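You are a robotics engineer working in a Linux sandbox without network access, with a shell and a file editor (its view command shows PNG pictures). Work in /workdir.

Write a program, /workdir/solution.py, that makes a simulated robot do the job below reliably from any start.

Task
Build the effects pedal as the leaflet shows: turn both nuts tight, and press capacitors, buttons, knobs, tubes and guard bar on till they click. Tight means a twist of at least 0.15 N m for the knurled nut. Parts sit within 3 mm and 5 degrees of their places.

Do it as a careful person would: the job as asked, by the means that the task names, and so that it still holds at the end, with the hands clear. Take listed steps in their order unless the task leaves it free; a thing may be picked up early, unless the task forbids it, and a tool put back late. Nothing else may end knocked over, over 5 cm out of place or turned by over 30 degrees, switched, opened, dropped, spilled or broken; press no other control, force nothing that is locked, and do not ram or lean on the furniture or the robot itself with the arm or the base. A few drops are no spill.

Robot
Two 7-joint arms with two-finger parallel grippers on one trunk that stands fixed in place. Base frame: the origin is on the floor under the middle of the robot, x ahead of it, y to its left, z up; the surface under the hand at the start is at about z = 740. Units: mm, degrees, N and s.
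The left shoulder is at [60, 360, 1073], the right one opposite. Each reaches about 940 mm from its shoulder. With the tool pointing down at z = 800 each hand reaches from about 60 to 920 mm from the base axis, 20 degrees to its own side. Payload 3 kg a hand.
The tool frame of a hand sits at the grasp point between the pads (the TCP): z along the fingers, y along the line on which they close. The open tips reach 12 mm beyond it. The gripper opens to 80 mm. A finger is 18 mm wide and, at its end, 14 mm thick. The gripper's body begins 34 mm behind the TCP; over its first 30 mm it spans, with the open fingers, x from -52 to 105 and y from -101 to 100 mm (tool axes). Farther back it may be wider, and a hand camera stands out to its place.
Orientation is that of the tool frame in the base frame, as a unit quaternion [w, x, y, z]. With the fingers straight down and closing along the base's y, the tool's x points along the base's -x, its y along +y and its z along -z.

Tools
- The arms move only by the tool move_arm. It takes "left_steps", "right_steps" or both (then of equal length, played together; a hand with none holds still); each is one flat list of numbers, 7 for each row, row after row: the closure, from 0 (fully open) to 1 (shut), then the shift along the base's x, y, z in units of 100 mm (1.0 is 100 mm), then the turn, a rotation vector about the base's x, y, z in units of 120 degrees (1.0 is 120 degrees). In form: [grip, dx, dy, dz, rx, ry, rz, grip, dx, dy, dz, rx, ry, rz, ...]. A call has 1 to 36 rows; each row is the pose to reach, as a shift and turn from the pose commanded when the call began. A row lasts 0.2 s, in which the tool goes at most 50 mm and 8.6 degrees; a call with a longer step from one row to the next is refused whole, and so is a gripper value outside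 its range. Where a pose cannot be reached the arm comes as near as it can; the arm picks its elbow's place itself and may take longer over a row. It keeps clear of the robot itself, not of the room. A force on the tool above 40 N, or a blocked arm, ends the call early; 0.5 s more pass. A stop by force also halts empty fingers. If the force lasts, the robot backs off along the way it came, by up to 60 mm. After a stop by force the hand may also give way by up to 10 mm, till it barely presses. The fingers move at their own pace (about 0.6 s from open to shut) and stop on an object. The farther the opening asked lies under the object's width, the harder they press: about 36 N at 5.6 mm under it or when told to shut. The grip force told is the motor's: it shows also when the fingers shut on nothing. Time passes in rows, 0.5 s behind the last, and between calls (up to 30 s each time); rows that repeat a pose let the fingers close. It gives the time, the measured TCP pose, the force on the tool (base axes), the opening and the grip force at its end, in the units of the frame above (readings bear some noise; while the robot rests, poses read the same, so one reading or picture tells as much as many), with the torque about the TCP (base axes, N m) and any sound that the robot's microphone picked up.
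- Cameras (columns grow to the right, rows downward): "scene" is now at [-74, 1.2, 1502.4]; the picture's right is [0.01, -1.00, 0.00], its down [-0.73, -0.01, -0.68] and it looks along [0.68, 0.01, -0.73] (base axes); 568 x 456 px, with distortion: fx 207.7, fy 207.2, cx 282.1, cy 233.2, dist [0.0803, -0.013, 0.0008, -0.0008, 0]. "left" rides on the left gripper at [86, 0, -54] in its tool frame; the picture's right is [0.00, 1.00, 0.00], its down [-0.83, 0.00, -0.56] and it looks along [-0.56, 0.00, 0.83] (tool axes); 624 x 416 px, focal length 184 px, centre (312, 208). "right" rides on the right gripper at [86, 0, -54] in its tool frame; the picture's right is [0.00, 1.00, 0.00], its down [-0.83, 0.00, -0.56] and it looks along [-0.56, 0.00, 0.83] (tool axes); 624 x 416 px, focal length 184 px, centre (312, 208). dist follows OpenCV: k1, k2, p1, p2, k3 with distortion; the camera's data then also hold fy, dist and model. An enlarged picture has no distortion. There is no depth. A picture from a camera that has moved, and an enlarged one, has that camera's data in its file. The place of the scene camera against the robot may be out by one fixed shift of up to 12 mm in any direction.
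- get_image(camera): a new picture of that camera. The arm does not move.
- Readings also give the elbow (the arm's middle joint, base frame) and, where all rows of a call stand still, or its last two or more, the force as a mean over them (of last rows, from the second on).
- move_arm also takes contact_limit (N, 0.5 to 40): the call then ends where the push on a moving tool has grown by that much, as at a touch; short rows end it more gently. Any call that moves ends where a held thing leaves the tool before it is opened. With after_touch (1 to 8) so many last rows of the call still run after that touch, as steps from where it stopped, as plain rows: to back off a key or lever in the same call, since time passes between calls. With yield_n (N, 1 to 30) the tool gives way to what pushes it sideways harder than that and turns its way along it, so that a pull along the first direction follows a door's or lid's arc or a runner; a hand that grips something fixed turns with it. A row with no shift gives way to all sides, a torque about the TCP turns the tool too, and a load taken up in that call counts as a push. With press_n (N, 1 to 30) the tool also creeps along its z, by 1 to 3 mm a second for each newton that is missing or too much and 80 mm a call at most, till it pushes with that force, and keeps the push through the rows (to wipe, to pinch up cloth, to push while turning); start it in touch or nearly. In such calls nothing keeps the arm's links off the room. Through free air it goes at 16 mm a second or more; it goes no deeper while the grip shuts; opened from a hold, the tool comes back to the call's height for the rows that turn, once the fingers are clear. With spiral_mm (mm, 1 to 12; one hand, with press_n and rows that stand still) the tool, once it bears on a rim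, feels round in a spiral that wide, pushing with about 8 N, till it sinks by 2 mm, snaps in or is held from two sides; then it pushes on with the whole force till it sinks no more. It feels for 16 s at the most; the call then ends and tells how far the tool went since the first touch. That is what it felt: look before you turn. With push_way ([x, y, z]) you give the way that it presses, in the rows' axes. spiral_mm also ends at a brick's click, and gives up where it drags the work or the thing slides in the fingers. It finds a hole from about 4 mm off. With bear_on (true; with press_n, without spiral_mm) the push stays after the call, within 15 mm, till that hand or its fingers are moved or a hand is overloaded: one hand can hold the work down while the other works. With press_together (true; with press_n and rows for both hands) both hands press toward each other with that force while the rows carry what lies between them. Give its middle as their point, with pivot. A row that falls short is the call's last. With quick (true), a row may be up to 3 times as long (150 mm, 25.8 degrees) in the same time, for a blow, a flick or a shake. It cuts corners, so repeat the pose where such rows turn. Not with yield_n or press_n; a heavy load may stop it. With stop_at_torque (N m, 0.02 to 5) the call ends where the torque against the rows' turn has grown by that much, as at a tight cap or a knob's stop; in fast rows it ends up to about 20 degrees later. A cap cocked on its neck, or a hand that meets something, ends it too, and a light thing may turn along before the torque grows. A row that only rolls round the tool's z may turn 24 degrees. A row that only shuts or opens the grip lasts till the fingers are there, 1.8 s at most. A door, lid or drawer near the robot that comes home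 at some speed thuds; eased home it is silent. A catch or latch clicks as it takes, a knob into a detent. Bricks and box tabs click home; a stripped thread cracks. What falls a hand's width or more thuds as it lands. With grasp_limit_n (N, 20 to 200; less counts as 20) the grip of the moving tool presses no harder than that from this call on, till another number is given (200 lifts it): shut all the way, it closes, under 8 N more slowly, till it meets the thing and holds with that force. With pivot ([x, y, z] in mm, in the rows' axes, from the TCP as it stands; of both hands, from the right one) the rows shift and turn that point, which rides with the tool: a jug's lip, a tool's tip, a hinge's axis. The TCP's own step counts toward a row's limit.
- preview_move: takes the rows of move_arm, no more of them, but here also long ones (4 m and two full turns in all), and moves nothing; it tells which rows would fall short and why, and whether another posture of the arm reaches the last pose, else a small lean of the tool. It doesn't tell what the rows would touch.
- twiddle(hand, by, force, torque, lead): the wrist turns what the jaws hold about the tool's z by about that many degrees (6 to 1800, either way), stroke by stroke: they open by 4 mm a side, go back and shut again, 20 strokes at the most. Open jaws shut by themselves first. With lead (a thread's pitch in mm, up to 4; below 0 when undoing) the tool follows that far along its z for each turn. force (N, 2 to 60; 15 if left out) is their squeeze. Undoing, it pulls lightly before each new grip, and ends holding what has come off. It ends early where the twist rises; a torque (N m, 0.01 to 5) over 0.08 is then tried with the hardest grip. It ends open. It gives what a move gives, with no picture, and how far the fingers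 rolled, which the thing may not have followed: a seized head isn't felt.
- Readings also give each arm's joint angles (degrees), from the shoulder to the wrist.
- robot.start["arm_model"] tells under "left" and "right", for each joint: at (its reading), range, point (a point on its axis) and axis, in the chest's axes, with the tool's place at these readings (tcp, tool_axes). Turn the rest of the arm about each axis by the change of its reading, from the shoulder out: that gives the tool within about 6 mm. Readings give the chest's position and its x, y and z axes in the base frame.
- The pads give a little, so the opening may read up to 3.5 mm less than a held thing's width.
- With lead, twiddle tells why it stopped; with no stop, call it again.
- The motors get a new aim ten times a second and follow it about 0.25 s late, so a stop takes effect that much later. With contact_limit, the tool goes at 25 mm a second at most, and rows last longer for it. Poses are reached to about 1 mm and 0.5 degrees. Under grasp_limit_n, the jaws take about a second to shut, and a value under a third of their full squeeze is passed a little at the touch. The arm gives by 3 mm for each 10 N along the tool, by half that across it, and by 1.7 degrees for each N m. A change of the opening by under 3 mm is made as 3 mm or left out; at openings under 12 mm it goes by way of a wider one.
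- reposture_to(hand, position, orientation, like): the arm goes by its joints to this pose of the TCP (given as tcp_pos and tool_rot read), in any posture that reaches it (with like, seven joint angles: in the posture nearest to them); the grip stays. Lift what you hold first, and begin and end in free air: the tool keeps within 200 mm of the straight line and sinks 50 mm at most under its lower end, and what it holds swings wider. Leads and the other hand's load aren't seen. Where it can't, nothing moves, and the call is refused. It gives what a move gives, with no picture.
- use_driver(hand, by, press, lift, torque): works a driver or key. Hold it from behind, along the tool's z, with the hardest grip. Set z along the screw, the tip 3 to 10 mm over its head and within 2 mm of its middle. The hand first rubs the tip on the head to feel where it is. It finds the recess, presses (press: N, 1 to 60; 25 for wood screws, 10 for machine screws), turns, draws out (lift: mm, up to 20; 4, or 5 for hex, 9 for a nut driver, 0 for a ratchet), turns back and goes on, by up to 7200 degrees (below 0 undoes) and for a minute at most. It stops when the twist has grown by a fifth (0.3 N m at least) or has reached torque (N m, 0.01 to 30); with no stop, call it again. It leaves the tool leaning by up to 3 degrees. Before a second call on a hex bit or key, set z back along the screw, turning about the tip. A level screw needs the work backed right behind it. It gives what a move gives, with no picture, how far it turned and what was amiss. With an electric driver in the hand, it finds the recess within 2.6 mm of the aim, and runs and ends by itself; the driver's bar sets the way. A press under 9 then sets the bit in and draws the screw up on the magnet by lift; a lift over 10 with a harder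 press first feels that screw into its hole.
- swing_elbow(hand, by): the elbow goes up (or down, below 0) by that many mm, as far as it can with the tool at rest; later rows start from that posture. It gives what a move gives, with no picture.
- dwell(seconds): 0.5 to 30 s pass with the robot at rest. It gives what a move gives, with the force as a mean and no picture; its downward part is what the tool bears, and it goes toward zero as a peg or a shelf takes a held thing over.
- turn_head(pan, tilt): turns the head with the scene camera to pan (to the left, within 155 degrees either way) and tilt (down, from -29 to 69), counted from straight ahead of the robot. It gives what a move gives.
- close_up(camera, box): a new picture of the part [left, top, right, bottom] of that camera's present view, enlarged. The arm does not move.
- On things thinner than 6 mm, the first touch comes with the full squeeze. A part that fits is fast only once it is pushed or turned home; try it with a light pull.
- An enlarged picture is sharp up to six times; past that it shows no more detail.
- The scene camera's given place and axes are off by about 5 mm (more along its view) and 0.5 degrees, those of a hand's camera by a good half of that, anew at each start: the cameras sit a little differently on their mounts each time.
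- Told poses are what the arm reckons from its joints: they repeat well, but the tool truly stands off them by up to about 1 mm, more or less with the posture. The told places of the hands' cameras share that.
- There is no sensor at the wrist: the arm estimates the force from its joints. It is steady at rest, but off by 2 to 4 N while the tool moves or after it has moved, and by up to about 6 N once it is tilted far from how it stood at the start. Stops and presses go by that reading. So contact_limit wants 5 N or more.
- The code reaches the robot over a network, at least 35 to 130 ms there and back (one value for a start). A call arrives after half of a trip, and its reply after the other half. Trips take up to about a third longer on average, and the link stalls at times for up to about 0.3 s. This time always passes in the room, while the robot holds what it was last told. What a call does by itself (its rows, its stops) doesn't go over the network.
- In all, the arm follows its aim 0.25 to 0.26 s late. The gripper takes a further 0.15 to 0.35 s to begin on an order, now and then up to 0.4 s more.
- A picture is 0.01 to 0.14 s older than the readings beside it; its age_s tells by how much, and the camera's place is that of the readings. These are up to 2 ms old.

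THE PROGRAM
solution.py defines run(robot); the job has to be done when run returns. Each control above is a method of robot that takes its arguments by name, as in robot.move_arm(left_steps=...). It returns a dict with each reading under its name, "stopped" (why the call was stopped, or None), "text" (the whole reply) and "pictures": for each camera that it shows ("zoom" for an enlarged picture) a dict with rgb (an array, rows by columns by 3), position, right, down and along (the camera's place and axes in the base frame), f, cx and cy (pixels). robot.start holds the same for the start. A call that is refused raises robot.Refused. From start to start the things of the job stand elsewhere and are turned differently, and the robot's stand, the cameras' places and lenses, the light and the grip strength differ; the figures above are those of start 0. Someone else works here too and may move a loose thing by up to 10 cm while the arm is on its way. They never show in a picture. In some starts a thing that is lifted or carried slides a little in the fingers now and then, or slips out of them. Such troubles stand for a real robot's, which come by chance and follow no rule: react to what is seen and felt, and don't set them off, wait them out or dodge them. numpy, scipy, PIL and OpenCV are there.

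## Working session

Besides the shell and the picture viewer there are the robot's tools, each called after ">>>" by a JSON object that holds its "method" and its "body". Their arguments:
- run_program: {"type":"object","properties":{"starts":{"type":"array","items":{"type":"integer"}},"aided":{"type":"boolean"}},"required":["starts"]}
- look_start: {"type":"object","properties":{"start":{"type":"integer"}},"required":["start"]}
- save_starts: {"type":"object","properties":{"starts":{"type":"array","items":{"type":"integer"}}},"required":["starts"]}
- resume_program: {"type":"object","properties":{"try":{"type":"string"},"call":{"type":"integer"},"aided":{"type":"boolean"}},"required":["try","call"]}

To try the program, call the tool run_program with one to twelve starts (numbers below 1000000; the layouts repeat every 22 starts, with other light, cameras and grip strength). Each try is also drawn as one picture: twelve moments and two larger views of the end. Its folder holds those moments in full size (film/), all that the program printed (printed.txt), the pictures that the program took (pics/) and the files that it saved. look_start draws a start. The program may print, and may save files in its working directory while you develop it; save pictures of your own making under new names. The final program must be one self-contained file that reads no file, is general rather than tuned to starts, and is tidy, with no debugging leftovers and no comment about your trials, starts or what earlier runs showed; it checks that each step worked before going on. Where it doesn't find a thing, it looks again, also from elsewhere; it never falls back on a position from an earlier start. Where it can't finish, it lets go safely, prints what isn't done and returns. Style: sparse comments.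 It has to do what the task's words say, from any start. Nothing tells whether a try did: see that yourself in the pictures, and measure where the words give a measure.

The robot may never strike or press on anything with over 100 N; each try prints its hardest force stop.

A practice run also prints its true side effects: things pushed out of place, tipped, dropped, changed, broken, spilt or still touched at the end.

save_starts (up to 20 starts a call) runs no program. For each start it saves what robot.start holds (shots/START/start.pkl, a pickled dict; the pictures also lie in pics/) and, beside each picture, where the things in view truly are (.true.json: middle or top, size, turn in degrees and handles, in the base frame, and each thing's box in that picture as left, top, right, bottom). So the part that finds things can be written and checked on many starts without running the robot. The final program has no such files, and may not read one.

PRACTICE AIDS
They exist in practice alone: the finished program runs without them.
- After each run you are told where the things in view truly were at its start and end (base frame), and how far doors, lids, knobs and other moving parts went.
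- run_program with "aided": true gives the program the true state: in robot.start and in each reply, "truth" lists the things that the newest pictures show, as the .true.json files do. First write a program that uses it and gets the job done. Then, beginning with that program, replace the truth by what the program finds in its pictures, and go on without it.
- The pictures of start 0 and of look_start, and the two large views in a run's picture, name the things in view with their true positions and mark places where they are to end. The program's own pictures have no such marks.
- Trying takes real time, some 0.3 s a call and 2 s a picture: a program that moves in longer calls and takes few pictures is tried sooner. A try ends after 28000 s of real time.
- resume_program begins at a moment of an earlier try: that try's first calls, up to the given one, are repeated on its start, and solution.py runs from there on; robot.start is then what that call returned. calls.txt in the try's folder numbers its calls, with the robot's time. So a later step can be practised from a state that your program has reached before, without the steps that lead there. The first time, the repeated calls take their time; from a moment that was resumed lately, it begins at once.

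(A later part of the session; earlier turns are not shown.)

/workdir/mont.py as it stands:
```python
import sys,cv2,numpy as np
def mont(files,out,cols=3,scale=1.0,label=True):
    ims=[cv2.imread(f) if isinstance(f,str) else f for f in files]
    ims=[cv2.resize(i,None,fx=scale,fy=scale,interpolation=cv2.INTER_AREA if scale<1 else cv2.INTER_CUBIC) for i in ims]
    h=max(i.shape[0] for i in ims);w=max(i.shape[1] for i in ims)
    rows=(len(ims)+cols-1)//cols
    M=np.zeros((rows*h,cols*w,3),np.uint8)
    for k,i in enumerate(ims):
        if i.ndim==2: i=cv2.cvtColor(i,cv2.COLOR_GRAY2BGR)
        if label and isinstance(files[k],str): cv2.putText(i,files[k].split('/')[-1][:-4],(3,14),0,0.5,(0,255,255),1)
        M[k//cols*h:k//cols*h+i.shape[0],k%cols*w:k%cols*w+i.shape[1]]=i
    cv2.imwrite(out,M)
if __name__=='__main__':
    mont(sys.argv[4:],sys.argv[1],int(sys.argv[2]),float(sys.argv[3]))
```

```bash
cd /workdir; cat src/50*.py src/60*.py
```

```text
# ---------------------------------------------------------------- grasps and plans

HOVER = 42


class Grasp:
    """The tool's pose in a part's frame, and the part's width between the pads."""

    def __init__(self, hold, width, cost, gaps=(10, 5), skewed=False):
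        self.hold, self.width, self.cost, self.gaps = hold, width, cost, gaps
        self.least = width - (16 if skewed else 4.5)


class Seat:
    """A part's place on its host; entry is how far above that place it first meets the host."""

    def __init__(self, kind, host, place, entry):
        self.kind, self.host, self.place, self.entry, self.thing = kind, host, Pose(place), entry, None


def leaflet_steps():
    steps = [(BOARD, BASE, [(26, 0, 18.4)], 9),
             (TRANSFORMER, BASE, [(-34, 0, 23.5)], 7),
             (CAPACITOR, BOARD, [(14, 53 * s, 12) for s in SIDES], 5),
             (COVER, BASE, [(0, 0, 6.3)], 62),
             (NUT, BASE, [(*at, 52.8) for at in SWITCHES], 20),
             (BUTTON, BASE, [(*at, 68.5) for at in SWITCHES], 7),
             (CREAM_KNOB, BOARD, [(-19, 44, 40)], 11),
             (YELLOW_KNOB, BOARD, [(-19, 0, 40)], 11),
             (TEAL_KNOB, BOARD, [(-19, -44, 40)], 11),
             (TUBE, BOARD, [(14, 24 * s, 42) for s in SIDES], 15),
             (BAR, COVER, [(40, 0, 38)], 8)]
    return [Seat(kind, host, place, entry) for kind, host, places, entry in steps for place in places]


def pad_reach(R, direction):
    """How far the pads stand out from the TCP in a direction."""
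    P = finger_points(0)
    return float(((P[P[:, 2] > -8] * vec(1, 0, 1)) @ R.T @ direction).max())


def from_above(point, width, yaw, lean, cost, gaps=(10, 5)):
    """A grasp from a part's top whose lowest pad corner is level with the point."""
    R = turn(Z, yaw) @ turn(Y, lean) @ DOWN
    return Grasp(Pose(vec(*point) + pad_reach(R, -Z) * Z, R), width, cost + abs(lean) / 10, gaps)


def from_side(kind, R, cost, offset=(0, 0, 0)):
    """A grasp of a round part that lies with its x down."""
    skew = abs(R[2, 1])
    width = 2 * kind.half + 3 * (kind is TUBE) if skew > 0.9 else 2 * (kind.radius + PAD * skew) / np.sqrt(1 - skew ** 2)
    return Grasp(Pose(vec(*offset) + (kind.radius - 1.6 - pad_reach(R, X)) * X, R), width, cost, skewed=0.1 < skew < 0.9)


SIDEWAYS = np.array([-Z, Y, X]).T


@cache
def taking_grasps(kind):
    """For the upper half of a round part that the other hand holds out."""
    return [from_above((0, 0, 1), 2 * kind.radius, 0, lean, 0) for lean in ([0] if kind is NUT else [0, 10, 20])]


@cache
def giving_grasps(kind):
    """For the lower half of a lying round part."""
    return [from_side(kind, R, lean / 8, (0, 0, -1 - pad_reach(R, Z)))
            for lean in (0, 12) for R in [SIDEWAYS @ turn(Y, -lean)]]


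@cache
def seating_grasps(kind):
    leans = (0, -10, 10, -20, 20, -30, 30)
    if kind is BOARD:
        return [from_above((14, 0, 8.5), 70, yaw, lean, 0) for yaw in (0, 180) for lean in leans]
    if kind is COVER:
        return [from_above((40, 0, 34.5), 30, 180, lean, 0, [4]) for lean in (0, -8, 8, -16, 16)]
    if kind is TRANSFORMER:
        return [from_above((0, 0, z), width, yaw, lean, z / 4) for width, yaw in ((30, 90), (40, 0))
                for z in (0, 3, 5) for lean in leans]
    if kind is BAR:
        return [Grasp(Pose(59 * Z - 3 * R[:, 2], R), 8, abs(lean) / 10, [14])
                for lean in leans for R in [turn(Y, lean) @ downward(90)]]
    feet = {CAPACITOR: (7.5, 11), NUT: (1.6, 3), BUTTON: (2.5, 5), TUBE: [28]}.get(kind, (3, 6))
    return [from_above((0, 0, foot - kind.half), 2 * kind.radius, 0, lean, (foot - feet[0]) / 3)
            for foot in feet for lean in ([0] if kind is NUT else leans)]


@cache
def fetching_grasps(kind):
    """Every grasp that serves to carry a part elsewhere."""
    leans, offsets = (0, -12, 12, -24, 24, -34, 34, -44, 44), (0, -5, 5)
    if kind is TRANSFORMER:
        return [from_above(x * heading(yaw) + z * Z, width, yaw, lean, (z + 6 + abs(x)) / 3)
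                for width, yaw in ((30, 90), (40, 0)) for z in (-6, 0, 4) for lean in leans for x in offsets]
    if kind is COVER:
        return seating_grasps(kind) + [from_above((40, 0, 34.5), 30, 0, lean, 0, [4]) for lean in (0, -8, 8)]
    if not kind.round:
        return seating_grasps(kind)
    upright = [from_above((x, 0, foot - kind.half), 2 * kind.radius, 0, lean, (foot + abs(x)) / 3)
               for foot in (1.6, kind.half) for lean in leans for x in offsets]
    sides = {0: (0, 0), 90: (1, 0)}
    if kind is TUBE:
        sides = {0: (0, 0), 90: (3, 1.5), 30: (4, 0), 150: (4, 0)}
    return upright + [from_side(kind, R, cost + abs(lean) / 10 + abs(x) / 3 + high / 2,
                                turn(X, yaw) @ vec(-high, 0, x) + centre * Z)
                      for side, (cost, centre) in sides.items() for yaw in (side, side + 180) for lean in leans
                      for x in (offsets + (-12, 12) if kind is TUBE and not side else [0] if kind is TUBE else offsets)
                      for high in (0, 2.5) for R in [turn(X, yaw) @ SIDEWAYS @ turn(Y, lean)]]


def alike(kind, pose):
    """The poses that a part of this kind can't be told from."""
    if kind.round and abs(pose.axis[2]) < 0.95:
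        pose = Pose(pose.p, pose.R @ turn(Z, bearing(-pose.R[2])))
    step = 15 if kind.round else 180 if kind in (TRANSFORMER, BAR) else 360
    return [pose @ Pose(R=turn(Z, yaw)) for yaw in range(0, 360, step)]


def rise(tool):
    """The steepest way up between the pads."""
    return unit(Z - tool.R[:, 1] * tool.R[2, 1])


def room(bench, tool, opening, ignore=(), own=None):
    """By how much the hand is clearer of everything than it has to be, in mm."""
    fingers, body = tool @ finger_points(round(opening)), tool @ BODY
    return min(4 * (bench.over_floor(fingers).min() - 0.8), bench.clearance(fingers, (own, *ignore)).min() - 1.2,
               bench.over_floor(body).min() - 4, bench.clearance(body, ignore).min() - 4)


def access(bench, tool, grasp, gaps, ignore=(), own=None):
    """The cost and the opening of coming down to a grasp."""
    best = np.inf, None
    for k, gap in enumerate(gaps):
        least = room(bench, tool, grasp.width + gap, ignore, own)
        for height, extra in ((0, 0), (8, gap), (20, gap), (HOVER, gap)):
            if least > 0:
                least = min(least, room(bench, tool.shifted(height * rise(tool)), grasp.width + extra, ignore, own))
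        if least > 0:
            best = min(best, (k + 3 * ramp(least, 3, 0), grasp.width + gap))
    return best


class Reach:
    """A way for an arm to have a part in a grasp."""

    def __init__(self, cost, arm, grasp, pose, opening=None):
        self.cost, self.arm, self.grasp, self.pose, self.opening = cost, arm, grasp, pose, opening
        self.tool = pose @ grasp.hold


def best_reach(bench, choices, poses, gaps=None, ignore=(), own=None):
    """The cheapest reach among (arm, grasp, further cost) choices and the part's poses, or None."""
    options = [Reach(cost + arm.strain(pose @ grasp.hold), arm, grasp, pose)
               for arm, grasp, cost in choices for pose in poses if pose.R[2] @ grasp.hold.axis < -0.6]
    best = None
    for option in sorted(options, key=lambda o: o.cost):
        if option.cost >= (best.cost if best else np.inf):
            break
        if not option.arm.shuns(option.tool):
            cost, option.opening = access(bench, option.tool, option.grasp, gaps or option.grasp.gaps, ignore, own)
            option.cost += cost
            if own and np.isfinite(cost):
                eye = option.tool.shifted(HOVER * rise(option.tool)) @ EYE
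                option.cost += 6 * bench.screened(option.pose @ own.kind.points, eye, [own])
            if option.cost < (best.cost if best else np.inf):
                best = option
    return best


class Planner:
    """Finds ways from where a part lies to one of some open seats."""

    def __init__(self, bench, arms, kind, seats):
        self.bench, self.arms, self.kind, self.seats, self.known = bench, arms, kind, seats, {}

    def seating(self, arm, grasp):
        if (arm, grasp) not in self.known:
            poses = [pose for seat in self.seats for pose in alike(self.kind, seat)]
            ignore = self.bench.of(BOARD) if self.kind is COVER else ()
            self.known[arm, grasp] = best_reach(self.bench, [(arm, grasp, grasp.cost)], poses, [4.4], ignore)
        return self.known[arm, grasp]

    def taking(self, arm):
        return min(filter(None, (self.seating(arm, grasp) for grasp in taking_grasps(self.kind))),
                   key=lambda reach: reach.cost, default=None)

    def lying(self, pose):
        return self.kind.round and abs(pose.axis[2]) < 0.6

    def pick(self, thing, pose):
        """The pick from which the part gets to a seat without being put down."""
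        if self.lying(pose):
            choices = [(giver, grasp, grasp.cost + seating.cost) for giver, taker in (self.arms, self.arms[::-1])
                       if (seating := self.taking(taker)) for grasp in giving_grasps(self.kind)]
        else:
            choices = [(arm, grasp, seating.cost) for arm in self.arms for grasp in seating_grasps(self.kind)
                       if (seating := self.seating(arm, grasp))]
        return best_reach(self.bench, choices, alike(self.kind, pose), own=thing)


def fetching(bench, arms, thing):
    choices = [(arm, grasp, grasp.cost) for arm in arms for grasp in fetching_grasps(thing.kind)]
    return best_reach(bench, choices, alike(thing.kind, thing.pose), own=thing)


def free_spots(bench, thing):
    """Points on bare mat with room for the thing, those that both arms reach well first."""
    bare = cv2.distanceTransform(np.pad(bench.bare, 1).astype(np.uint8), cv2.DIST_L2, 3)[1:-1, 1:-1] * CELL
    P, bare = bench.cells[::10, ::10].reshape(-1, 3), bare[::10, ::10].ravel()
    spare = np.minimum(bare - 0.6 * thing.kind.size, bench.clearance(P + 8 * Z, [thing], 120) - thing.kind.size)
    cost = np.hypot(0.7 * (P[:, 0] - 540), P[:, 1]) / 50 + 5 * ramp(spare, 35, 5)
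    spots = []
    for k in np.argsort(cost):
        if spare[k] > 5 and all(norm(P[k] - p) > 40 for p in spots):
            spots.append(P[k])
    return spots


def putting(bench, arm, grasp, thing, pose, onward=None):
    """Where the arm can put down a part that it has in a grasp; best where onward(pose) finds a cheap next pick."""
    flat = at_rest(thing.kind, pose, bench)
    height, found = flat.p[2] - bench.floor(flat.p, 4), []
    for k, spot in enumerate(free_spots(bench, thing)[:25]):
        for yaw in range(0, 360, 45):
            there = Pose(spot + height * Z, turn(Z, yaw) @ flat.R)
            reach = best_reach(bench, [(arm, grasp, k / 3)], [there], [6], [thing])
            following = reach and (onward(there) if onward else reach)
            if following:
                reach.cost += following.cost
                found.append(reach)
        if len(found) > 5:
            break
    return min(found, key=lambda reach: reach.cost, default=None)


# ---------------------------------------------------------------- getting about

TABLE = 740


class Mover:
    """Takes the hands through free air."""

    def __init__(self, robot):
        self.rig = Rig(robot)
        self.arms = self.rig.arms
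        self.bench = Bench(vec(600, 0, TABLE + TRAY))

    def leeway(self, arm, tool):
        """By how much the hand and its load would be clear of the bench and the other hand."""
        bench, other = self.bench, self.rig.other(arm)
        opening = arm.width if arm.load else arm.opening
        P = tool @ np.vstack([BODY, finger_points(round(opening))])
        least = room(bench, tool, opening, [arm.load])
        if arm.load:
            load = tool @ arm.in_hand @ arm.load.kind.points
            least = min(least, bench.over_floor(load).min(), bench.clearance(load, [arm.load]).min())
            P = np.vstack([P, load])
        if norm(other.pose.p - tool.p) < 420:
            P = other.pose.inv @ P
            least = min(least, *(solid.distance(P).min() - 10 for solid in hand_solids(other.width) + wrist_solids()))
        return least

    def routes(self, arm, goal):
        start, level = arm.pose, self.bench.level
        yield [goal]
        for back in (0, 70, 150):
            for height in (0, 120, 170, 240):
                top = max(start.p[2], goal.p[2], level + height)
                a, b = (Pose((*pose.p[:2], top), pose.R) for pose in (start, goal))
                yield [a, b, goal] if not back else [a, a.shifted(-back * X), b.shifted(-back * X), b, goal]
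                if back:
                    yield [a, arm.between(a, b, [0.5])[0].shifted(back * (X if a.p[0] + b.p[0] < 800 else -X)), b, goal]

    def route(self, arm, goal):
        enough = min(14, self.leeway(arm, arm.pose) - 0.5, self.leeway(arm, goal) - 0.5)
        best = -np.inf, None
        for stops in self.routes(arm, goal):
            least, path = np.inf, arm.path(stops, 14)
            for pose in path:
                ends = min(norm(pose.p - arm.pose.p), norm(pose.p - goal.p))
                least = min(least, self.leeway(arm, pose) - max(enough, min(ends / 5, 14)),
                            (arm.slack(pose) + 5) / 5, (520 - arm.slack(pose)) / 5)
                if least <= best[0]:
                    break
            best = max(best, (least, stops), key=lambda option: option[0])
            if least >= 0:
                break
        if best[0] < 0: log('tight route', best[0], enough)  #DEV
        return best[1]

    def reached(self, arm, goal):
        if arm.move(*self.route(arm, goal), step=32 if arm.load else 45):
            return True
        if "force" in (self.rig.state["stopped"] or ""):
            raise Lost(f"the {arm.name} hand met something on its way")
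        return norm(arm.pose.p - goal.p) < 30 and arm.move(goal, step=20)

    def travel(self, arm, goal):
        if self.reached(arm, goal):
            return
        if arm.twisted:
            self.park(arm)
            if self.reached(arm, goal):
                return
        arm.failures.append(goal)
        raise Trouble(f"the {arm.name} arm did not get to its place")

    def park(self, arm):
        if not arm.parked:
            goal = Pose((550, arm.side * 560, self.bench.level + 220), downward(0))
            arm.move(*self.route(arm, goal))
            if arm.twisted and norm(arm.pose.p - goal.p) < 150:
                arm.untwist()
                arm.move(goal)
            arm.parked = norm(arm.pose.p - goal.p) < 50

    def go(self, arm, goal):
        self.park(self.rig.other(arm))
        self.travel(arm, goal)

    def vantage(self, points, distance, sides=None, own=()):
        """An arm and a pose from which its camera sees the points well; from one of some sides, if they are given."""
        centre, options = points.mean(0), []
        for arm in self.arms:
            for side in range(0, 360, 20):
                off = min((abs(wrap(side - wanted)) for wanted in sides), default=0) if sides else 0
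                for slope, scale in grid((42, 55, 70), (1, 1.25, 1.6)):
                    eye = centre + scale * distance * turn(heading(side - 90), slope) @ heading(side)
                    for lean in (0, 15):
                        R = turn(heading(side + 90), lean) @ downward(side + 180)
                        tool = Pose(eye - R @ EYE, R)
                        cost = (arm.strain(tool) + off / 12 + 4 * (scale - 1) + abs(slope - (45 if sides else 58)) / 14
                                + 1.5 * arm.parked + norm(tool.p - arm.pose.p) / 400 + lean / 15)
                        options.append((cost, arm, tool, eye))
        best = np.inf, None, None
        for cost, arm, tool, eye in sorted(options, key=lambda option: option[0]):
            if cost >= best[0]:
                break
            if not arm.load and not arm.shuns(tool) and room(self.bench, tool, 80) > 12:
                cost += 12 * self.bench.screened(points, eye, own)
                best = min(best, (cost, arm, tool), key=lambda option: option[0])
        if not best[1]:
            raise Trouble("no place to look from")
        return best[1:]

    def view(self, points, distance, margin, sides=None, own=()):
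        arm, tool = self.vantage(points, distance, sides, own)
        arm.opening = 80
        self.go(arm, tool)
        return arm.look(points, margin)
```

```bash
cd /workdir; cat src/65*.py src/70*.py
```

```text
# ---------------------------------------------------------------- keeping track


class Watcher(Mover):
    """Keeps the picture of the bench up to date."""

    def __init__(self, robot):
        super().__init__(robot)
        self.seats = leaflet_steps()
        self.base = None

    @property
    def pedal(self):
        return [self.base] + [seat.thing for seat in self.seats if seat.thing]

    def member(self, kind):
        return next(thing for thing in self.pedal if thing.kind is kind)

    def place(self, seat):
        return self.member(seat.host).pose @ seat.place

    def pedal_model(self, shown=None):
        """The whole pedal in the frame of its base; with the edges of just one part, if that is given."""
        members = [(thing, self.base.pose.inv @ thing.pose) for thing in self.pedal]
        return Model([Placed(solid, pose) for thing, pose in members for solid in thing.kind.opaque],
                     lambda eye: [moved(np.concatenate(thing.kind.edges(pose.inv @ eye)), pose)
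                                  for thing, pose in members if shown in (None, thing)])

    def move_pedal(self, pose):
        shift = pose @ self.base.pose.inv
        for thing in self.pedal:
            thing.pose = shift @ thing.pose

    def look_at_pedal(self, arm):
        picture = arm.look(np.concatenate([thing.points for thing in self.pedal]), 4)
        if arm.load:
            picture.blinds.append((arm.pose @ arm.in_hand, arm.load.kind.solids))
        return picture

    def sight_pedal(self, pictures, radius=6):
        """Takes the pedal's place from pictures; tells whether they show it."""
        model = self.pedal_model()
        pose = Pose((*self.base.pose.p[:2], self.bench.level), turn(Z, bearing(self.base.pose.R[:, 0])))
        poses = [pose.nudged(vec(0, 0, 0, 0, 0, yaw)) for yaw in np.arange(-radius, radius + 1, 3)]
        starts = [pose, sweep(model, poses, pictures, level_shifts(radius, 2), 2)[0]]
        fit = max((Fit(model, start, pictures, (4, 4, 0.3, 0.1, 0.1, 3), (3, 2, 1.2, 0.8, 0.6)) for start in starts),
                  key=lambda f: f.quality)
        log('pedal', [p.id for p in pictures], fit.quality, fit.seen, self.base.pose.gap(fit.pose), 'z', fit.pose.p[2] - self.bench.level)  #DEV
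        if fit.quality > 0.4:
            self.move_pedal(fit.pose)
        return fit.quality > 0.4

    def sight_member(self, thing, pictures, spread):
        """Where one part of the pedal shows, given the place of the rest."""
        model, relative = self.pedal_model(thing), self.base.pose.inv @ thing.pose
        own = Model([Placed(solid, relative.inv) for solid in model.opaque],
                    lambda eye: [moved(e, relative.inv) for e in model.edges(relative @ eye)])
        fit = Fit(own, thing.pose, pictures, spread, (2.5, 1.5, 0.9, 0.6) if spread[2] > 1 else (1.2, 0.8, 0.6))
        log('member', thing.kind.name, fit.quality, fit.seen, thing.pose.gap(fit.pose))  #DEV
        return fit

    def sight_load(self, arm):
        """Takes the load's place between the pads from a picture."""
        kind, tool = arm.load.kind, arm.pose
        expected = tool @ arm.in_hand
        picture = arm.look(expected @ kind.points, 6)
        spread = (3, 3, 3, 4, 4, 4) if kind.big else (0.2, 0.1, 0.2, 0.2, 0.2, 0.2)
        fit = Fit(kind, arm.in_hand, [picture], spread, (2, 1.2, 0.8, 0.5), held=True)
        log('load', picture.id, kind.name, fit.quality, fit.seen, arm.in_hand.gap(aligned(kind, fit.pose, arm.in_hand)))  #DEV
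        if fit.quality < 0.7:
            tilts = [Pose(tool.p, turn(tool.R[:, 1], a)) @ Pose(-tool.p) @ expected for a in (0, -6, 6, -12, 12, -20, 20, -30, 30)]
            steps = np.arange(-9.6, 9.7, 1.6)
            spread = (3, 3, 3, 4, 4, 4) if kind.big else (1, 0.2, 1, 0.5, 2, 0.5)
            for start in sweep(kind, tilts, [picture], grid(steps, [0], steps) @ tool.R.T, 1.6)[:3]:
                other = Fit(kind, tool.inv @ start, [picture], spread, (2, 1.2, 0.8, 0.5), held=True)
                if other.quality > max(fit.quality + 0.2, 0.55):
                    fit = other
                    log('SLID', fit.quality, fit.seen, arm.in_hand.gap(aligned(kind, fit.pose, arm.in_hand)))  #DEV
        if fit.quality > 0.45:
            arm.in_hand = aligned(kind, fit.pose, arm.in_hand)

    def set_camera(self, arm):
        """Learns how the camera sits on the hand from where it shows the open pads."""
        picture = arm.look(arm.pose @ grid((-9, 9), (-55, 55), (-7, 12)), 4)
        picture.blinds, model, steps = (), pad_model(arm.width), np.arange(-8, 8.1, 1.25)
        start = sweep(model, [picture.tool], [picture], grid(steps, steps, steps), 1.25)[0]
        fit = Fit(model, start, [picture], (4, 4, 4, 0.2, 0.2, 0.2), (1.5, 1, 0.6, 0.5))
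        log('pads', arm.name, fit.quality, picture.tool.gap(fit.pose))  #DEV
        if fit.quality > 0.75:
            arm.mount.error = picture.told.inv @ picture.tool @ fit.pose.inv @ picture.camera
        return fit.quality > 0.75

    def level_camera(self, arm):
        """Turns the camera about the pads till the base lies level; gives the base's pose."""
        for yaw in (0, -25 * arm.side, 25 * arm.side):
            R = downward(yaw)
            self.go(arm, Pose(self.base.pose.p + vec(-55, 0, 200) - R @ EYE, R))
            if self.set_camera(arm):
                break
        picture = arm.look(self.base.points, 18)
        start = locate(BASE, self.base.pose.p, [picture], self.bench, 20).pose
        fit = Fit(BASE, start, [picture], (5, 5, 5, 1.5, 1.5, 2), (4, 3, 2, 1.2, 0.8, 0.6))
        if fit.quality < 0.4:
            raise Lost("the base is not where it seemed to be")
        tool = picture.tool.p
        level = Pose(tool, swing(fit.pose.axis, Z)) @ Pose(-tool)
        arm.mount.error = picture.told.inv @ level @ picture.camera
        log('level', arm.name, fit.quality, (level @ fit.pose).p, rotvec(level.R))  #DEV
        return level @ fit.pose

    def find_pedal(self):
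        """Looks over the table for the pedal."""
        kind = COVER if self.base and any(thing.kind is COVER for thing in self.pedal) else BASE
        for x, y in ((480, 200), (620, 180), (380, 260), (560, 330)):
            found = []
            for arm in self.arms:
                self.travel(arm, Pose((x, arm.side * y, self.bench.level + 330), downward(0)))
            for arm in self.arms:
                picture = arm.look(grid((x - 110, x + 360), (-220, 220), [self.bench.level]))
                if not arm.mount.cast.any():
                    arm.mount.cast = mat_tint(picture, self.bench.cells[::6, ::6].reshape(-1, 3))
                found += View([picture], self.bench).sightings(kind, 4)
            log('find', [(round(t.score, 2), t.pose.p.round()) for t in found])  #DEV
            best = max(found, key=lambda thing: thing.score, default=None)
            if best and best.score > 0.4:
                return best
        raise Trouble("the pedal's base is nowhere to be seen")

    def set_up(self):
        self.base = self.find_pedal()
        self.base.fixed, self.bench.things = True, [self.base]
        poses = [self.level_camera(arm) for arm in self.arms]
        self.base.pose = poses[0].toward(poses[1], 0.5)
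        self.bench = Bench(self.base.pose.p.copy())
        self.bench.things = [self.base]
        self.survey()

    def stations(self):
        """Places to look from, each with the part of the bench that it is for."""
        x, y, _ = self.bench.middle
        for ahead, aside, height, yaw in ((-65, 170, 310, 0), (90, 230, 260, 0), (-150, 60, 290, -20), (20, 330, 280, -50)):
            yield [(arm, Pose((np.clip(x + ahead, 330, 780), y + arm.side * aside, self.bench.level + height),
                              downward(yaw * arm.side))) for arm in self.arms]

    def survey(self, needed=None):
        """Finds the loose parts afresh, from more places if one of the needed kinds is short."""
        bench, loads = self.bench, [arm.load for arm in self.arms]
        first = not bench.of(LEAFLET)
        wanted = {STAND: 1}
        for seat in self.seats:
            wanted[seat.kind] = wanted.get(seat.kind, 0) + 1
        del wanted[BAR]
        known = bench.things
        found = [thing for thing in known if thing.fixed or thing in loads]
        for places in self.stations():
            tiles, wide = [], []
            for arm, tool in places:
                if arm.load or np.isinf(arm.strain(tool)):
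                    continue
                arm.opening = 80
                self.go(arm, tool)
                if first:
                    wide.append(arm.look(tool @ grid([0], (-900, 900), [0])))
                    arm.mount.cast = mat_tint(wide[-1], bench.middle + grid(range(-130, 131, 10), range(-250, 251, 10), [0]))
                tiles.append([arm.look(bench.middle + grid(xs, arm.side * vec(*ys), [0]))
                              for xs in ((-240, -5), (-35, 215)) for ys in ((-60, 180), (150, 400))])
            bench.things = found
            if first:
                found.append(find_leaflet(bench, wide))
                found[-1].fixed = True
                find_mat(bench, [View(pictures, bench, 0) for pictures in tiles])
            views = [View(pictures, bench) for pictures in tiles]
            take_stock(bench, views, wanted)
            if first:
                for holder in find_holders(bench, views):
                    holder.fixed = True
                    found.append(holder)
            first = False
            log('stock', *[f'{t.kind.name[:5]} {t.score:.2f} {t.pose.p.round()}' for t in found if not t.fixed])  #DEV
            if all(len(bench.of(kind)) >= wanted[kind] for kind in needed or wanted):
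                break

    def blinded(self, picture, own):
        """The picture, less what other things hide."""
        picture.blinds = [*picture.blinds, *((t.pose, t.kind.opaque) for t in self.bench.things
                                             if t.kind.big and t not in own and t.kind.edges)]
        return picture

    def update(self, thing, pictures, radius=8):
        """Takes a thing's place from close pictures."""
        stand = self.bench.of(STAND)[0] if thing.kind is BAR else None
        seen = refine(stand or thing, [self.blinded(p, [thing, stand]) for p in pictures], self.bench, radius)
        log('see', thing.kind.name, [p.id for p in pictures], seen.score, seen.pose.p, (stand or thing).pose.gap(aligned(seen.kind, seen.pose, (stand or thing).pose)), 'tilt', angle(seen.pose.axis, Z))  #DEV
        if seen.score < 0.4:
            raise Lost(f"the {thing.kind.name} is not where it was seen")
        if stand:
            stand.pose = aligned(STAND, seen.pose, stand.pose)
            thing.pose = stand.pose.shifted(3 * Z)
        else:
            thing.pose = aligned(thing.kind, seen.pose, thing.pose)

    def inspect(self, thing):
        """Makes sure of a thing from close by: where it lies, which end is its top, and what lies next to it."""
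        kind, bench = thing.kind, self.bench
        own = [thing] + bench.of(STAND) * (kind is BAR)
        ends = [bearing(s * thing.pose.axis) + a for s in SIDES for a in (-25, 25)]
        plain = kind.round and kind not in (TUBE, NUT)
        sides = ends if plain and abs(thing.pose.axis[2]) < 0.6 else None
        distance = 130 + 0.9 * kind.size
        pictures = [self.view(thing.points, distance, 14 if kind.big else 32, sides, own)]
        self.update(thing, pictures, 10)
        marks = top_marks(thing, pictures[0]) if plain else 1
        if abs(marks) < 0.5 or not kind.big and norm(thing.pose.gap(at_rest(kind, thing.pose, bench))[3:]) > 3:
            first = bearing(pictures[0].camera.p - thing.pose.p)
            ends = [bearing(s * thing.pose.axis) + a for s in SIDES for a in (-30, 0, 30)]
            sides = [side for side in ends if abs(wrap(side - first)) > 40] if abs(marks) < 0.5 else [first - 80, first + 80]
            pictures.append(self.view(thing.points, distance, 25, sides, own))
            self.update(thing, pictures)
            marks = sum(top_marks(thing, picture) for picture in pictures) if plain else 1
        log('marks', marks)  #DEV
        if marks < 0:
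            thing.pose = flipped(thing.pose)
        for other in bench.things:
            if other not in own and not other.fixed and other.kind.cue and other.distance(thing.points).min() < 45:
                fit = Fit(other.kind, other.pose, pictures[:1], (2, 2, 0.5, 2, 2, 3), (2.5, 1.5, 1))
                if fit.quality > 0.55 and fit.seen > 0.4:
                    other.pose = fit.pose
        thing.inspected = True


# ---------------------------------------------------------------- the job


class Job(Watcher):
    current = None

    def planner(self, kind):
        seats = [self.place(seat) for seat in self.seats if seat.kind is kind and not seat.thing]
        return Planner(self.bench, self.arms, kind, seats)

    def lower(self, arm, goal, way, limit=7):
        """Goes along a way to the goal, gently; gives how far short of it a touch stopped the hand."""
        arm.move(goal, step=4, contact_limit=limit)
        return float((goal.p - arm.pose.p) @ way)

    def pick(self, thing, reach):
        arm, up = reach.arm, rise(reach.tool)
        arm.opening = reach.opening
        self.go(arm, reach.tool.shifted(HOVER * up))
        before = thing.pose
        shown = self.bench.of(STAND)[0] if thing.kind is BAR else thing
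        if self.bench.screened(shown.points, arm.pose @ EYE, [thing, shown]) < 0.3:
            self.update(thing, [arm.look(shown.points, 10)], 6)
        if norm(before.gap(thing.pose)[:3]) > 7 or norm(before.gap(thing.pose)[3:]) > 12:
            thing.inspected = False
            raise Trouble(f"the {thing.kind.name} has moved")
        tool = thing.pose @ before.inv @ reach.tool
        clear = min(HOVER, thing.bounds[1][2] - (tool @ finger_points(0))[:, 2].min() + 4)
        arm.move(tool.shifted(HOVER * up), step=10)
        arm.settle(tool.shifted(clear * up))
        short = self.lower(arm, tool, -up)
        log('pick', thing.kind.name, arm.name, 'short', short, arm.pose.gap(tool))  #DEV
        if short > 3:
            arm.move(tool.shifted(HOVER * up), step=10)
            thing.inspected = False
            arm.failures.append(reach.tool)
            raise Trouble(f"the fingers met something beside the {thing.kind.name}")
        self.take(arm, thing, reach.grasp)
        arm.move(arm.pose.shifted(8 * up), step=5)
        arm.move(tool.shifted(HOVER * up), step=12)

    def take(self, arm, thing, grasp):
        opening = arm.opening
        if not grasp.least < arm.grip(0) < grasp.width + 3:
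            width = arm.width
            arm.grip(opening)
            arm.move(arm.pose.shifted(HOVER * rise(arm.pose)), step=10)
            raise Lost(f"the fingers shut at {width:.0f} mm on the {thing.kind.name}")
        in_hand = arm.pose.inv @ thing.pose
        in_hand.p[1] = grasp.hold.inv.p[1]
        arm.load, arm.grasp, arm.in_hand = thing, grasp, in_hand
        self.bench.things.remove(thing)

    def let_go(self, arm, gap):
        thing, arm.load = arm.load, None
        thing.pose = arm.pose @ arm.in_hand
        self.bench.things.append(thing)
        arm.grip(arm.grasp.width + gap)

    def hand_over(self, giver, grasp):
        """The giver holds the part out aslant, and the other hand takes it by its top."""
        taker, thing = self.rig.other(giver), giver.load
        centre = vec(590, 0, self.bench.level + 150)
        R = turn(X, 45 * giver.side) @ downward(90 * giver.side)
        held = Pose(centre, R) @ grasp.hold.inv
        held = min((held @ Pose(R=turn(Z, a)) for a in (0, 180)),
                   key=lambda pose: (pose @ giver.grasp.hold).axis[2])
        self.go(giver, held @ giver.grasp.hold)
        self.sight_load(giver)
        thing.pose = aligned(thing.kind, giver.pose @ giver.in_hand, Pose(centre, R) @ grasp.hold.inv)
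        tool = thing.pose @ grasp.hold
        back = thing.kind.half + 22
        taker.opening = grasp.width + 14
        self.travel(taker, tool.shifted((back + 50) * thing.pose.axis))
        taker.move(tool.shifted(back * thing.pose.axis), step=15)
        picture = taker.look(thing.points, 8)
        fit = Fit(thing.kind, thing.pose, [picture], (1.5, 1.5, 1.5, 1, 1, 1), (3, 2, 1.2, 0.8, 0.5))
        log('handover', picture.id, fit.quality, fit.seen, thing.pose.gap(fit.pose))  #DEV
        if fit.quality > 0.35:
            thing.pose = aligned(thing.kind, fit.pose, thing.pose)
        tool = thing.pose @ grasp.hold
        taker.settle(tool.shifted((thing.kind.half + 3) * thing.pose.axis))
        self.lower(taker, tool, -thing.pose.axis)
        taker.settle(tool)
        self.bench.things.append(thing)
        self.take(taker, thing, grasp)
        giver.load = None
        giver.grip(giver.grasp.width + 14)
        DEV['tag'] = 'handed'; taker.look(thing.points, 30)  #DEV
        giver.move(giver.pose.shifted(-70 * giver.pose.axis), step=20)
        self.park(giver)
        return taker

    def peek(self, arm, tool, target):
        """A pose near the tool's from which the camera looks down past the load onto the target."""
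        back = -unit(tool.R[:, 0] * vec(1, 1, 0))
        P, options = target + grid((-30, 0, 30), (-30, 0, 30), [0]), []
        for shift, height in grid((0, 30, 60, 90, 120, 150), (30, 60, 90, 130)):
            pose = tool.shifted(shift * back + height * Z)
            eye = pose @ EYE
            load = pose @ arm.in_hand
            cost = (arm.strain(pose) + angle(eye - target, Z) / 10 + norm(pose.p - tool.p) / 50
                    + 10 * hidden(load.inv @ P, load.inv @ eye, arm.load.kind.solids, -3).mean()
                    + 10 * np.mean((P - eye) @ back < -0.15 * (eye[2] - target[2])))
            options.append((cost + 20 * ramp(self.leeway(arm, pose), 12, 4), pose))
        return min(options, key=lambda option: option[0])[1]

    def line_up(self, arm):
        """Brings the load just over a seat; gives that seat and the part's pose in it."""
        kind = arm.load.kind
        reach = self.planner(kind).seating(arm, arm.grasp)
        if not reach:
            raise Trouble(f"the {arm.name} hand can't bring the {kind.name} to its place")
        seat = min((s for s in self.seats if s.kind is kind and not s.thing), key=lambda s: norm(self.place(s).p - reach.pose.p))
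        attitude = self.place(seat).inv @ reach.pose

        def over():
            return (self.place(seat) @ attitude).shifted((seat.entry + 12) * Z) @ arm.in_hand.inv

        self.go(arm, self.peek(arm, over(), self.place(seat).p))
        pictures = [self.look_at_pedal(arm)]
        if not self.sight_pedal(pictures):
            raise Lost("the pedal is not where it was")
        self.travel(arm, over())
        self.sight_load(arm)
        if kind is not COVER:
            pictures.append(self.look_at_pedal(arm))
            if not self.sight_pedal(pictures, 0):
                raise Lost("the pedal is not where it was")
        host = self.member(seat.host)
        fit = self.sight_member(host, pictures, (0.5, 0.5, 0.05, 0.02, 0.02, 0.3))
        if fit.quality > 0.5:
            host.pose = fit.pose
        return seat, self.place(seat) @ attitude

    def clicked(self):
        return "snap" in self.rig.heard or "click" in self.rig.heard

    def mount(self, arm):
        thing = arm.load
        kind = thing.kind
        seat, pose = self.line_up(arm)
        tool = pose @ arm.in_hand.inv

        def above():
            return arm.pose.p[2] - tool.p[2]

        arm.settle(tool.shifted((seat.entry + 2.5) * Z))
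        self.rig.heard = ""
        self.lower(arm, tool.shifted(-3 * Z), -Z)
        log('lower', kind.name, 'above seat', above(), arm.pose.gap(tool), arm.force)  #DEV
        DEV['tag'] = 'touch'; arm.look(pose.p, 25 if not kind.big else 80)  #DEV
        if kind is NUT:
            for by in (360, 900, 900, 900, 900, 900):
                reply = self.rig.call("twiddle", hand=arm.name, by=by, lead=2 if by < 900 else 1, torque=0.3)
                log('nut above', (arm.pose.p - tool.p), arm.width)  #DEV
                if reply["stopped"]:
                    break
                arm.opening = arm.width
                arm.settle(Pose(tool.p + 1.2 * Z, arm.pose.R))
        elif kind not in (BOARD, COVER, TRANSFORMER):
            for force in (10, 20, 30):
                if not self.clicked():
                    arm.push(force)
                    log('pressed', force, 'above seat', (arm.pose.p - tool.p), arm.force)  #DEV
                if force == 10 and above() > seat.entry - 2:
                    arm.push(12, spiral_mm=3)
                    log('spiral', 'above seat', (arm.pose.p - tool.p), arm.force)  #DEV
        self.let_go(arm, 4.4)
        thing.pose, thing.fixed, seat.thing = pose, True, thing
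        arm.move(arm.pose.shifted((HOVER + 20) * Z), step=12)
        DEV['tag'] = 'done'  #DEV
        pictures = [self.look_at_pedal(arm)]
        self.sight_pedal(pictures)
        fit = self.sight_member(thing, pictures, (0.5, 0.5, 4, 2, 2, 2))
        if kind.big and fit.quality > 0.5:
            thing.pose = fit.pose

    def carry(self, thing, planner, bench=None):
        """Moves a part to where it can be taken for its seat."""
        reach = fetching(self.bench, self.arms, thing)
        if not reach:
            raise Trouble(f"there is no way to take the {thing.kind.name}")
        if bench:
            bench = copy(bench)
            bench.things = bench.things + [t for t in self.bench.things if t not in bench.things]
        spot = putting(bench or self.bench, reach.arm, reach.grasp, thing, reach.pose,
                       planner and (lambda pose: planner.pick(thing, pose)))
        if not spot:
            raise Trouble(f"there is no place for the {thing.kind.name}")
        log('CARRY', reach.arm.name, reach.cost, reach.opening, 'lean', angle(reach.tool.axis, -Z), 'to', spot.pose.p)  #DEV
        self.pick(thing, reach)
        self.put_down(reach.arm, spot)
        thing.carried = True

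    def put_down(self, arm, spot):
        thing = arm.load
        self.go(arm, spot.pose.shifted(HOVER * Z) @ arm.in_hand.inv)
        self.sight_load(arm)
        tool = spot.pose @ arm.in_hand.inv
        arm.move(tool.shifted(8 * Z), step=12)
        self.lower(arm, tool.shifted(-2 * Z), -Z)
        self.let_go(arm, 8)
        thing.inspected = False
        arm.move(arm.pose.shifted(HOVER * rise(arm.pose)), step=12)

    def loose(self, kind):
        return [thing for thing in self.bench.of(kind) if not thing.fixed]

    def fit_one(self, kind):
        """Takes one part of a kind a stage further: to its seat, or to where it can be taken for it."""
        if not self.loose(kind):
            raise Lost(f"no {kind.name} has been found")
        planner = self.planner(kind)
        thing = min(self.loose(kind), key=lambda t: t.setbacks - t.score - t.inspected / 2)
        self.current = thing
        if not thing.inspected:
            self.inspect(thing)
        reach = planner.pick(thing, thing.pose)
        log('PLAN', kind.name, thing.pose.p, reach and (reach.arm.name, round(float(reach.cost), 1), reach.opening), 't', DEV['t'])  #DEV
        if not reach or reach.cost > 14 and not thing.carried:
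            return self.carry(thing, planner)
        lying = planner.lying(thing.pose)
        self.pick(thing, reach)
        arm = reach.arm
        if lying:
            arm = self.hand_over(arm, planner.taking(self.rig.other(arm)).grasp)
        self.mount(arm)

    def clear_around(self):
        """Moves away the small parts that the hands couldn't get at once the pedal has grown."""
        for thing in [t for t in self.bench.things if t.kind.round and not t.fixed and t.kind is not CAPACITOR]:
            if self.base.distance(thing.points).min() < 100:
                grown, hosts = copy(self.bench), {BASE: self.base.pose}
                grown.things = [t for t in self.bench.things if t.fixed or t.kind.round or t.kind in (STAND, BAR)]
                for seat in self.seats[:max(k for k, s in enumerate(self.seats) if s.kind is thing.kind)]:
                    hosts[seat.kind] = hosts[seat.host] @ seat.place
                    grown.things.append(Thing(seat.kind, hosts[seat.kind]))
                reach = fetching(grown, self.arms, thing)
                if not reach or reach.cost > 12:
                    log('CLEAR', thing.kind.name, thing.pose.p, reach and reach.cost)  #DEV
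                    self.current = thing
                    self.inspect(thing)
                    self.carry(thing, None, grown)

    def recover(self, trouble, kind):
        """Frees the hands, and looks at the bench again if it has changed."""
        log('TROUBLE', trouble)  #DEV
        if self.current:
            self.current.setbacks += 1
        for arm in self.arms:
            if arm.load:
                spot = putting(self.bench, arm, arm.grasp, arm.load, arm.pose @ arm.in_hand)
                if not spot:
                    raise Trouble(f"there is no place for the {arm.load.kind.name}")
                self.put_down(arm, spot)
        if isinstance(trouble, Lost):
            self.survey([STAND if kind is BAR else kind])

    def persist(self, action, kind):
        try:
            action()
        except Trouble as trouble:
            for _ in range(3):
                try:
                    return self.recover(trouble, kind)
                except Trouble as further:
                    trouble = further if isinstance(further, Lost) else trouble
            raise trouble

    def work(self):
        self.set_up()
        self.persist(self.clear_around, BOARD)
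        for kind in dict.fromkeys(seat.kind for seat in self.seats):
            seats = [seat for seat in self.seats if seat.kind is kind]
            for _ in range(4 + 4 * len(seats)):
                if not all(seat.thing for seat in seats):
                    self.persist(lambda: self.fit_one(kind), kind)
            if not all(seat.thing for seat in seats):
                log('GAVE UP', kind.name)  #DEV
                if kind in (BOARD, COVER): return  #DEV
        for arm in self.arms:
            self.park(arm)


def run(robot):
    job = Job(robot)
    try:
        job.work()
    except Trouble as trouble:
        print("Not done:", trouble)
    print("Missing:", [seat.kind.name for seat in job.seats if not seat.thing], round(time.time() - DEV['t0']))
```

```bash
cd /workdir; cat dev/lib.py; cat dev/mshow.py dev/show.py; cat truth.py; ls runs/010_start0 | head -20
```

```text
import sys,glob,pickle,os,importlib,types
sys.path.insert(0,'/workdir'); sys.path.insert(0,'/workdir/dev')
from mont import mont
for _f in sorted(glob.glob('/workdir/src/*.py')): exec(compile(open(_f).read(),_f,'exec'))
np.set_printoptions(precision=2,suppress=True,linewidth=170)
def bgr(pic,g=0.7): return np.ascontiguousarray((255*(pic.rgb[...,::-1]/255.)**g).astype(np.uint8))
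def overlay(pic,model,pose,im=None,col=None,up=1):
    im=bgr(pic) if im is None else im
    t=Trace(pic,model,pose)
    if len(t.P)==0: return im
    t.match(2); m=t.misses(pose)
    for uv,w,e in zip(t.uv,t.weight,m):
        cv2.circle(im,(int(round(uv[0]*4)),int(round(uv[1]*4))),4,col or ((0,255,0) if w>0.5 and abs(e)<1.5 else (255,0,255)),-1,cv2.LINE_AA,2)
    return im
def crop(im,uv,w,h,z=1):
    M=np.array([[z,0,w/2-z*uv[0]],[0,z,h/2-z*uv[1]]],float); return cv2.warpAffine(im,M,(w,h),flags=cv2.INTER_LINEAR)
def orthop(pic,O,ex,ey,ru,rv,res=0.2,grid=10):
    u=np.arange(ru[0],ru[1],res); v=np.arange(rv[1],rv[0],-res)
    P=np.array(O,float)+u[None,:,None]*np.array(ex,float)+v[:,None,None]*np.array(ey,float)
    im=cv2.remap(bgr(pic),pic.project(P).astype(np.float32),None,cv2.INTER_CUBIC)
    o=im.copy()
    for g in range(int(np.ceil(ru[0]/grid))*grid,int(ru[1])+1,grid):
        x=int(round((g-ru[0])/res)); cv2.line(o,(x,0),(x,im.shape[0]),(0,255,0),1); cv2.putText(im,str(g),(x+2,10),0,0.35,(0,255,255))
    for g in range(int(np.ceil(rv[0]/grid))*grid,int(rv[1])+1,grid):
        y=int(round((rv[1]-g)/res)); cv2.line(o,(0,y),(im.shape[1],y),(0,255,0),1); cv2.putText(im,str(g),(1,y-2),0,0.35,(0,255,255))
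    return cv2.addWeighted(im,0.75,o,0.25,0)
def fitdims(dims,items,mounts,reaches=(4,2.5,1.5,1,0.6,0.5),fixed=()):
    """items: list of (pose,[pics]); fits dims, poses, mounts"""
    keys=[k for k in dims if k not in fixed]; dims=dict(dims); poses=[i[1] for i in items]
    nm=len(mounts); d0=dict(dims); base=[m.error for m in mounts]
    x=np.zeros(len(keys)+6*len(items)+6*nm)
    def un(x):
        d=dict(d0); d.update({k:d0[k]+v for k,v in zip(keys,x)}); o=len(keys)
        return d,[p.nudged(x[o+6*i:o+6*i+6]) for i,p in enumerate(poses)],[b.nudged(x[o+6*len(items)+6*i:][:6]) for i,b in enumerate(base)]
    for reach in reaches:
        d,ps,ms=un(x)
        for m,e in zip(mounts,ms): m.error=e
        tr=[]
        for i,(make,_,pics,_) in enumerate(items):
            for p in pics:
                mod=make(d); t=Trace(p,mod,ps[i])
                if len(t.P)<4: continue
                t.match(max(2,round(reach*p.scale(ps[i].p))))
                eye=ps[i].inv@p.camera.p; E=np.concatenate(mod.edges(eye))[:,0]
                from scipy.spatial import cKDTree
                idx=cKDTree(E).query(t.P)[1]; D=[]
                for k in keys:
                    for h in (1e-3,-1e-3):
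                        dd=dict(d); dd[k]+=h; E2=np.concatenate(make(dd).edges(eye))[:,0]
                        if E2.shape==E.shape: D.append((E2-E)[idx]/h); break
                    else: D.append(0*t.P)
                tr.append((i,t,t.P.copy(),np.array(D).reshape(len(keys),len(t.P),3)))
        x0=x.copy()
        def mis(x):
            _,ps,ms=un(x); out=[]
            for i,t,P,D in tr:
                t.P=P+np.tensordot((x-x0)[:len(keys)],D,1)
                e=ms[mounts.index(t.picture.mount)] if t.picture.mount in mounts else t.picture.mount.error
                out.append(t.misses(ps[i],t.picture.told@e))
            return np.concatenate(out)
        w=np.concatenate([t.weight for _,t,_,_ in tr])
        x=solve(mis,w,[max(1,reaches[0]/2)]*len(keys)+[v for i in items for v in i[3]]+[3,3,3,.3,.3,.3]*nm,x,max(1,reach*1.2))
        r=mis(x); print('reach',reach,'q',np.mean(w/(1+(r/1.5)**4)).round(2),end='; ')
    d,ps,ms=un(x)
    for m,e in zip(mounts,ms): m.error=e
    print(); print({k:round(float(v),2) for k,v in d.items()})
    for p,i in zip(ps,items):
        if i[3][0]>.01: print('pose',p.p,rotvec(p.R))
    for m in mounts: print('mount',m.error.p,rotvec(m.error.R))
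    return d,ps
import json
class FakeArm:
    def __init__(s,n): s.name=n
def load(run,mounts=None,use_saved=False):
    idx=pickle.load(open(run+'/index.pkl','rb')); files=sorted(glob.glob(run+'/pics/*_zoom.png'),key=lambda f:int(os.path.basename(f).split('_')[0]))
    M=mounts or {'left':Mount(),'right':Mount()}
    class L:
        def __len__(s): return min(len(idx),len(files))
        def __getitem__(s,i):
            e=idx[i]; d=json.load(open(files[i][:-4]+'.json')); d['rgb']=cv2.imread(files[i])[...,::-1]
            m=M[e['hand']]
            if use_saved: m=Mount(); m.error=Pose(*e['mount'])
            p=Picture(d,m,Pose(*e['tool']),[(Pose(*a),hand_solids(w)) for a,w in e['arms']]); p.tag=e['tag']; p.hand=e['hand']; p.truth=e['truth']; p.id=i; p.arm=FakeArm(e['hand'])
            p.width_mm=e['arms'][0 if e['hand']=='left' else 1][1]
            return p
        def tagged(s,t,hand=None): return [s[i] for i in range(len(s)) if idx[i]['tag'].startswith(t) and hand in(None,idx[i]['hand'])]
    l=L(); l.idx=idx; l.mounts=M; return l
DATA=[0,1,2,3,8,9,10,13,17,18]
def true_things(s):
    import truth; return truth.things(s%22)
def true_base(s): return np.array([t['centre'] for t in true_things(s) if 'base' in t['name']][0])-[0,0,34]
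def calibrated(s):
    L=load(f'/workdir/runs/007_start{s}'); B=true_base(s); pass
    for h in('left','right'):
        p=L.tagged('pads',h)[0]; p.blinds=(); m=pad_model(p.width_mm)
        st=np.arange(-8,8.1,1.25); f=Fit(m,sweep(m,[p.tool],[p],grid(st,st,st),1.25)[0],[p],(4,4,4,.2,.2,.2),(1.5,1,.6,.5)); L.q=getattr(L,'q',[])+[round(f.quality,2)]
        p.mount.error=p.told.inv@p.tool@f.pose.inv@p.told
        q=L.tagged('base',h)[0]; g=Fit(BASE,Pose(B),[q],(3,3,3,1,1,1),(3,2,1.2,.8,.6))
        q.mount.error=q.told.inv@Pose(q.tool.p,swing(g.pose.axis,Z))@Pose(-q.tool.p)@q.camera
    return L
def data(s):
    L=load(f'/workdir/runs/007_start{s}')
    for h,e in pickle.load(open('/workdir/dev/mounts.pkl','rb'))[s].items(): L.mounts[h].error=Pose(*e)
    return L
from lib import *
sc=float(sys.argv[1]); ims=[]
for a in sys.argv[2:]:
    run,ids=a.split(':'); L=load('/workdir/runs/'+run.replace('/','_start'),use_saved=True)
    for i in map(int,ids.split(',')):
        im=cv2.resize(bgr(L[i]),None,fx=sc,fy=sc,interpolation=cv2.INTER_AREA); cv2.putText(im,f'{run}:{i}',(3,14),0,0.45,(0,255,255),1); ims.append(im)
mont(ims,'/tmp/a.png',min(len(ims),int(1300/624/sc)))
from lib import *
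run=sys.argv[1]; L=load('/workdir/runs/'+run,use_saved=True); ims=[]
for i in map(int,sys.argv[3:]):
    im=bgr(L[i]); sc=float(sys.argv[2]); im=cv2.resize(im,None,fx=sc,fy=sc,interpolation=cv2.INTER_AREA); cv2.putText(im,str(i),(3,14),0,0.5,(0,255,255),1); ims.append(im)
mont(ims,'/tmp/a.png',min(len(ims),int(1300/624/sc)))
import json,glob,pickle,numpy as np
def things(s):
    out=[]
    for c in ['right','left','scene']:
        for t in json.load(open(f'/workdir/shots/{s}/pics/000_{c}.true.json'))['things']:
            if not any(o['name']==t['name'] and o['centre']==t['centre'] for o in out): out.append(t)
    return out
if __name__=='__main__':
  for s in range(22):
    d=pickle.load(open(f'shots/{s}/start.pkl','rb'))
    print('--',s,d['left_tcp_pos'],d['right_tcp_pos'],d['chest position'],d['head pan, tilt'])
    print('   '+'; '.join(f"{t['name'].split()[-1] if 'knob' not in t['name'] else t['name'].split()[0]} {[int(x) for x in t['centre']]} y{t['yaw']:.0f} t{t['tilt']}" for t in sorted(things(s),key=lambda t:t['name'])))
calls.txt
film
film.png
index.pkl
log.txt
pics
printed.txt
solution.py
```

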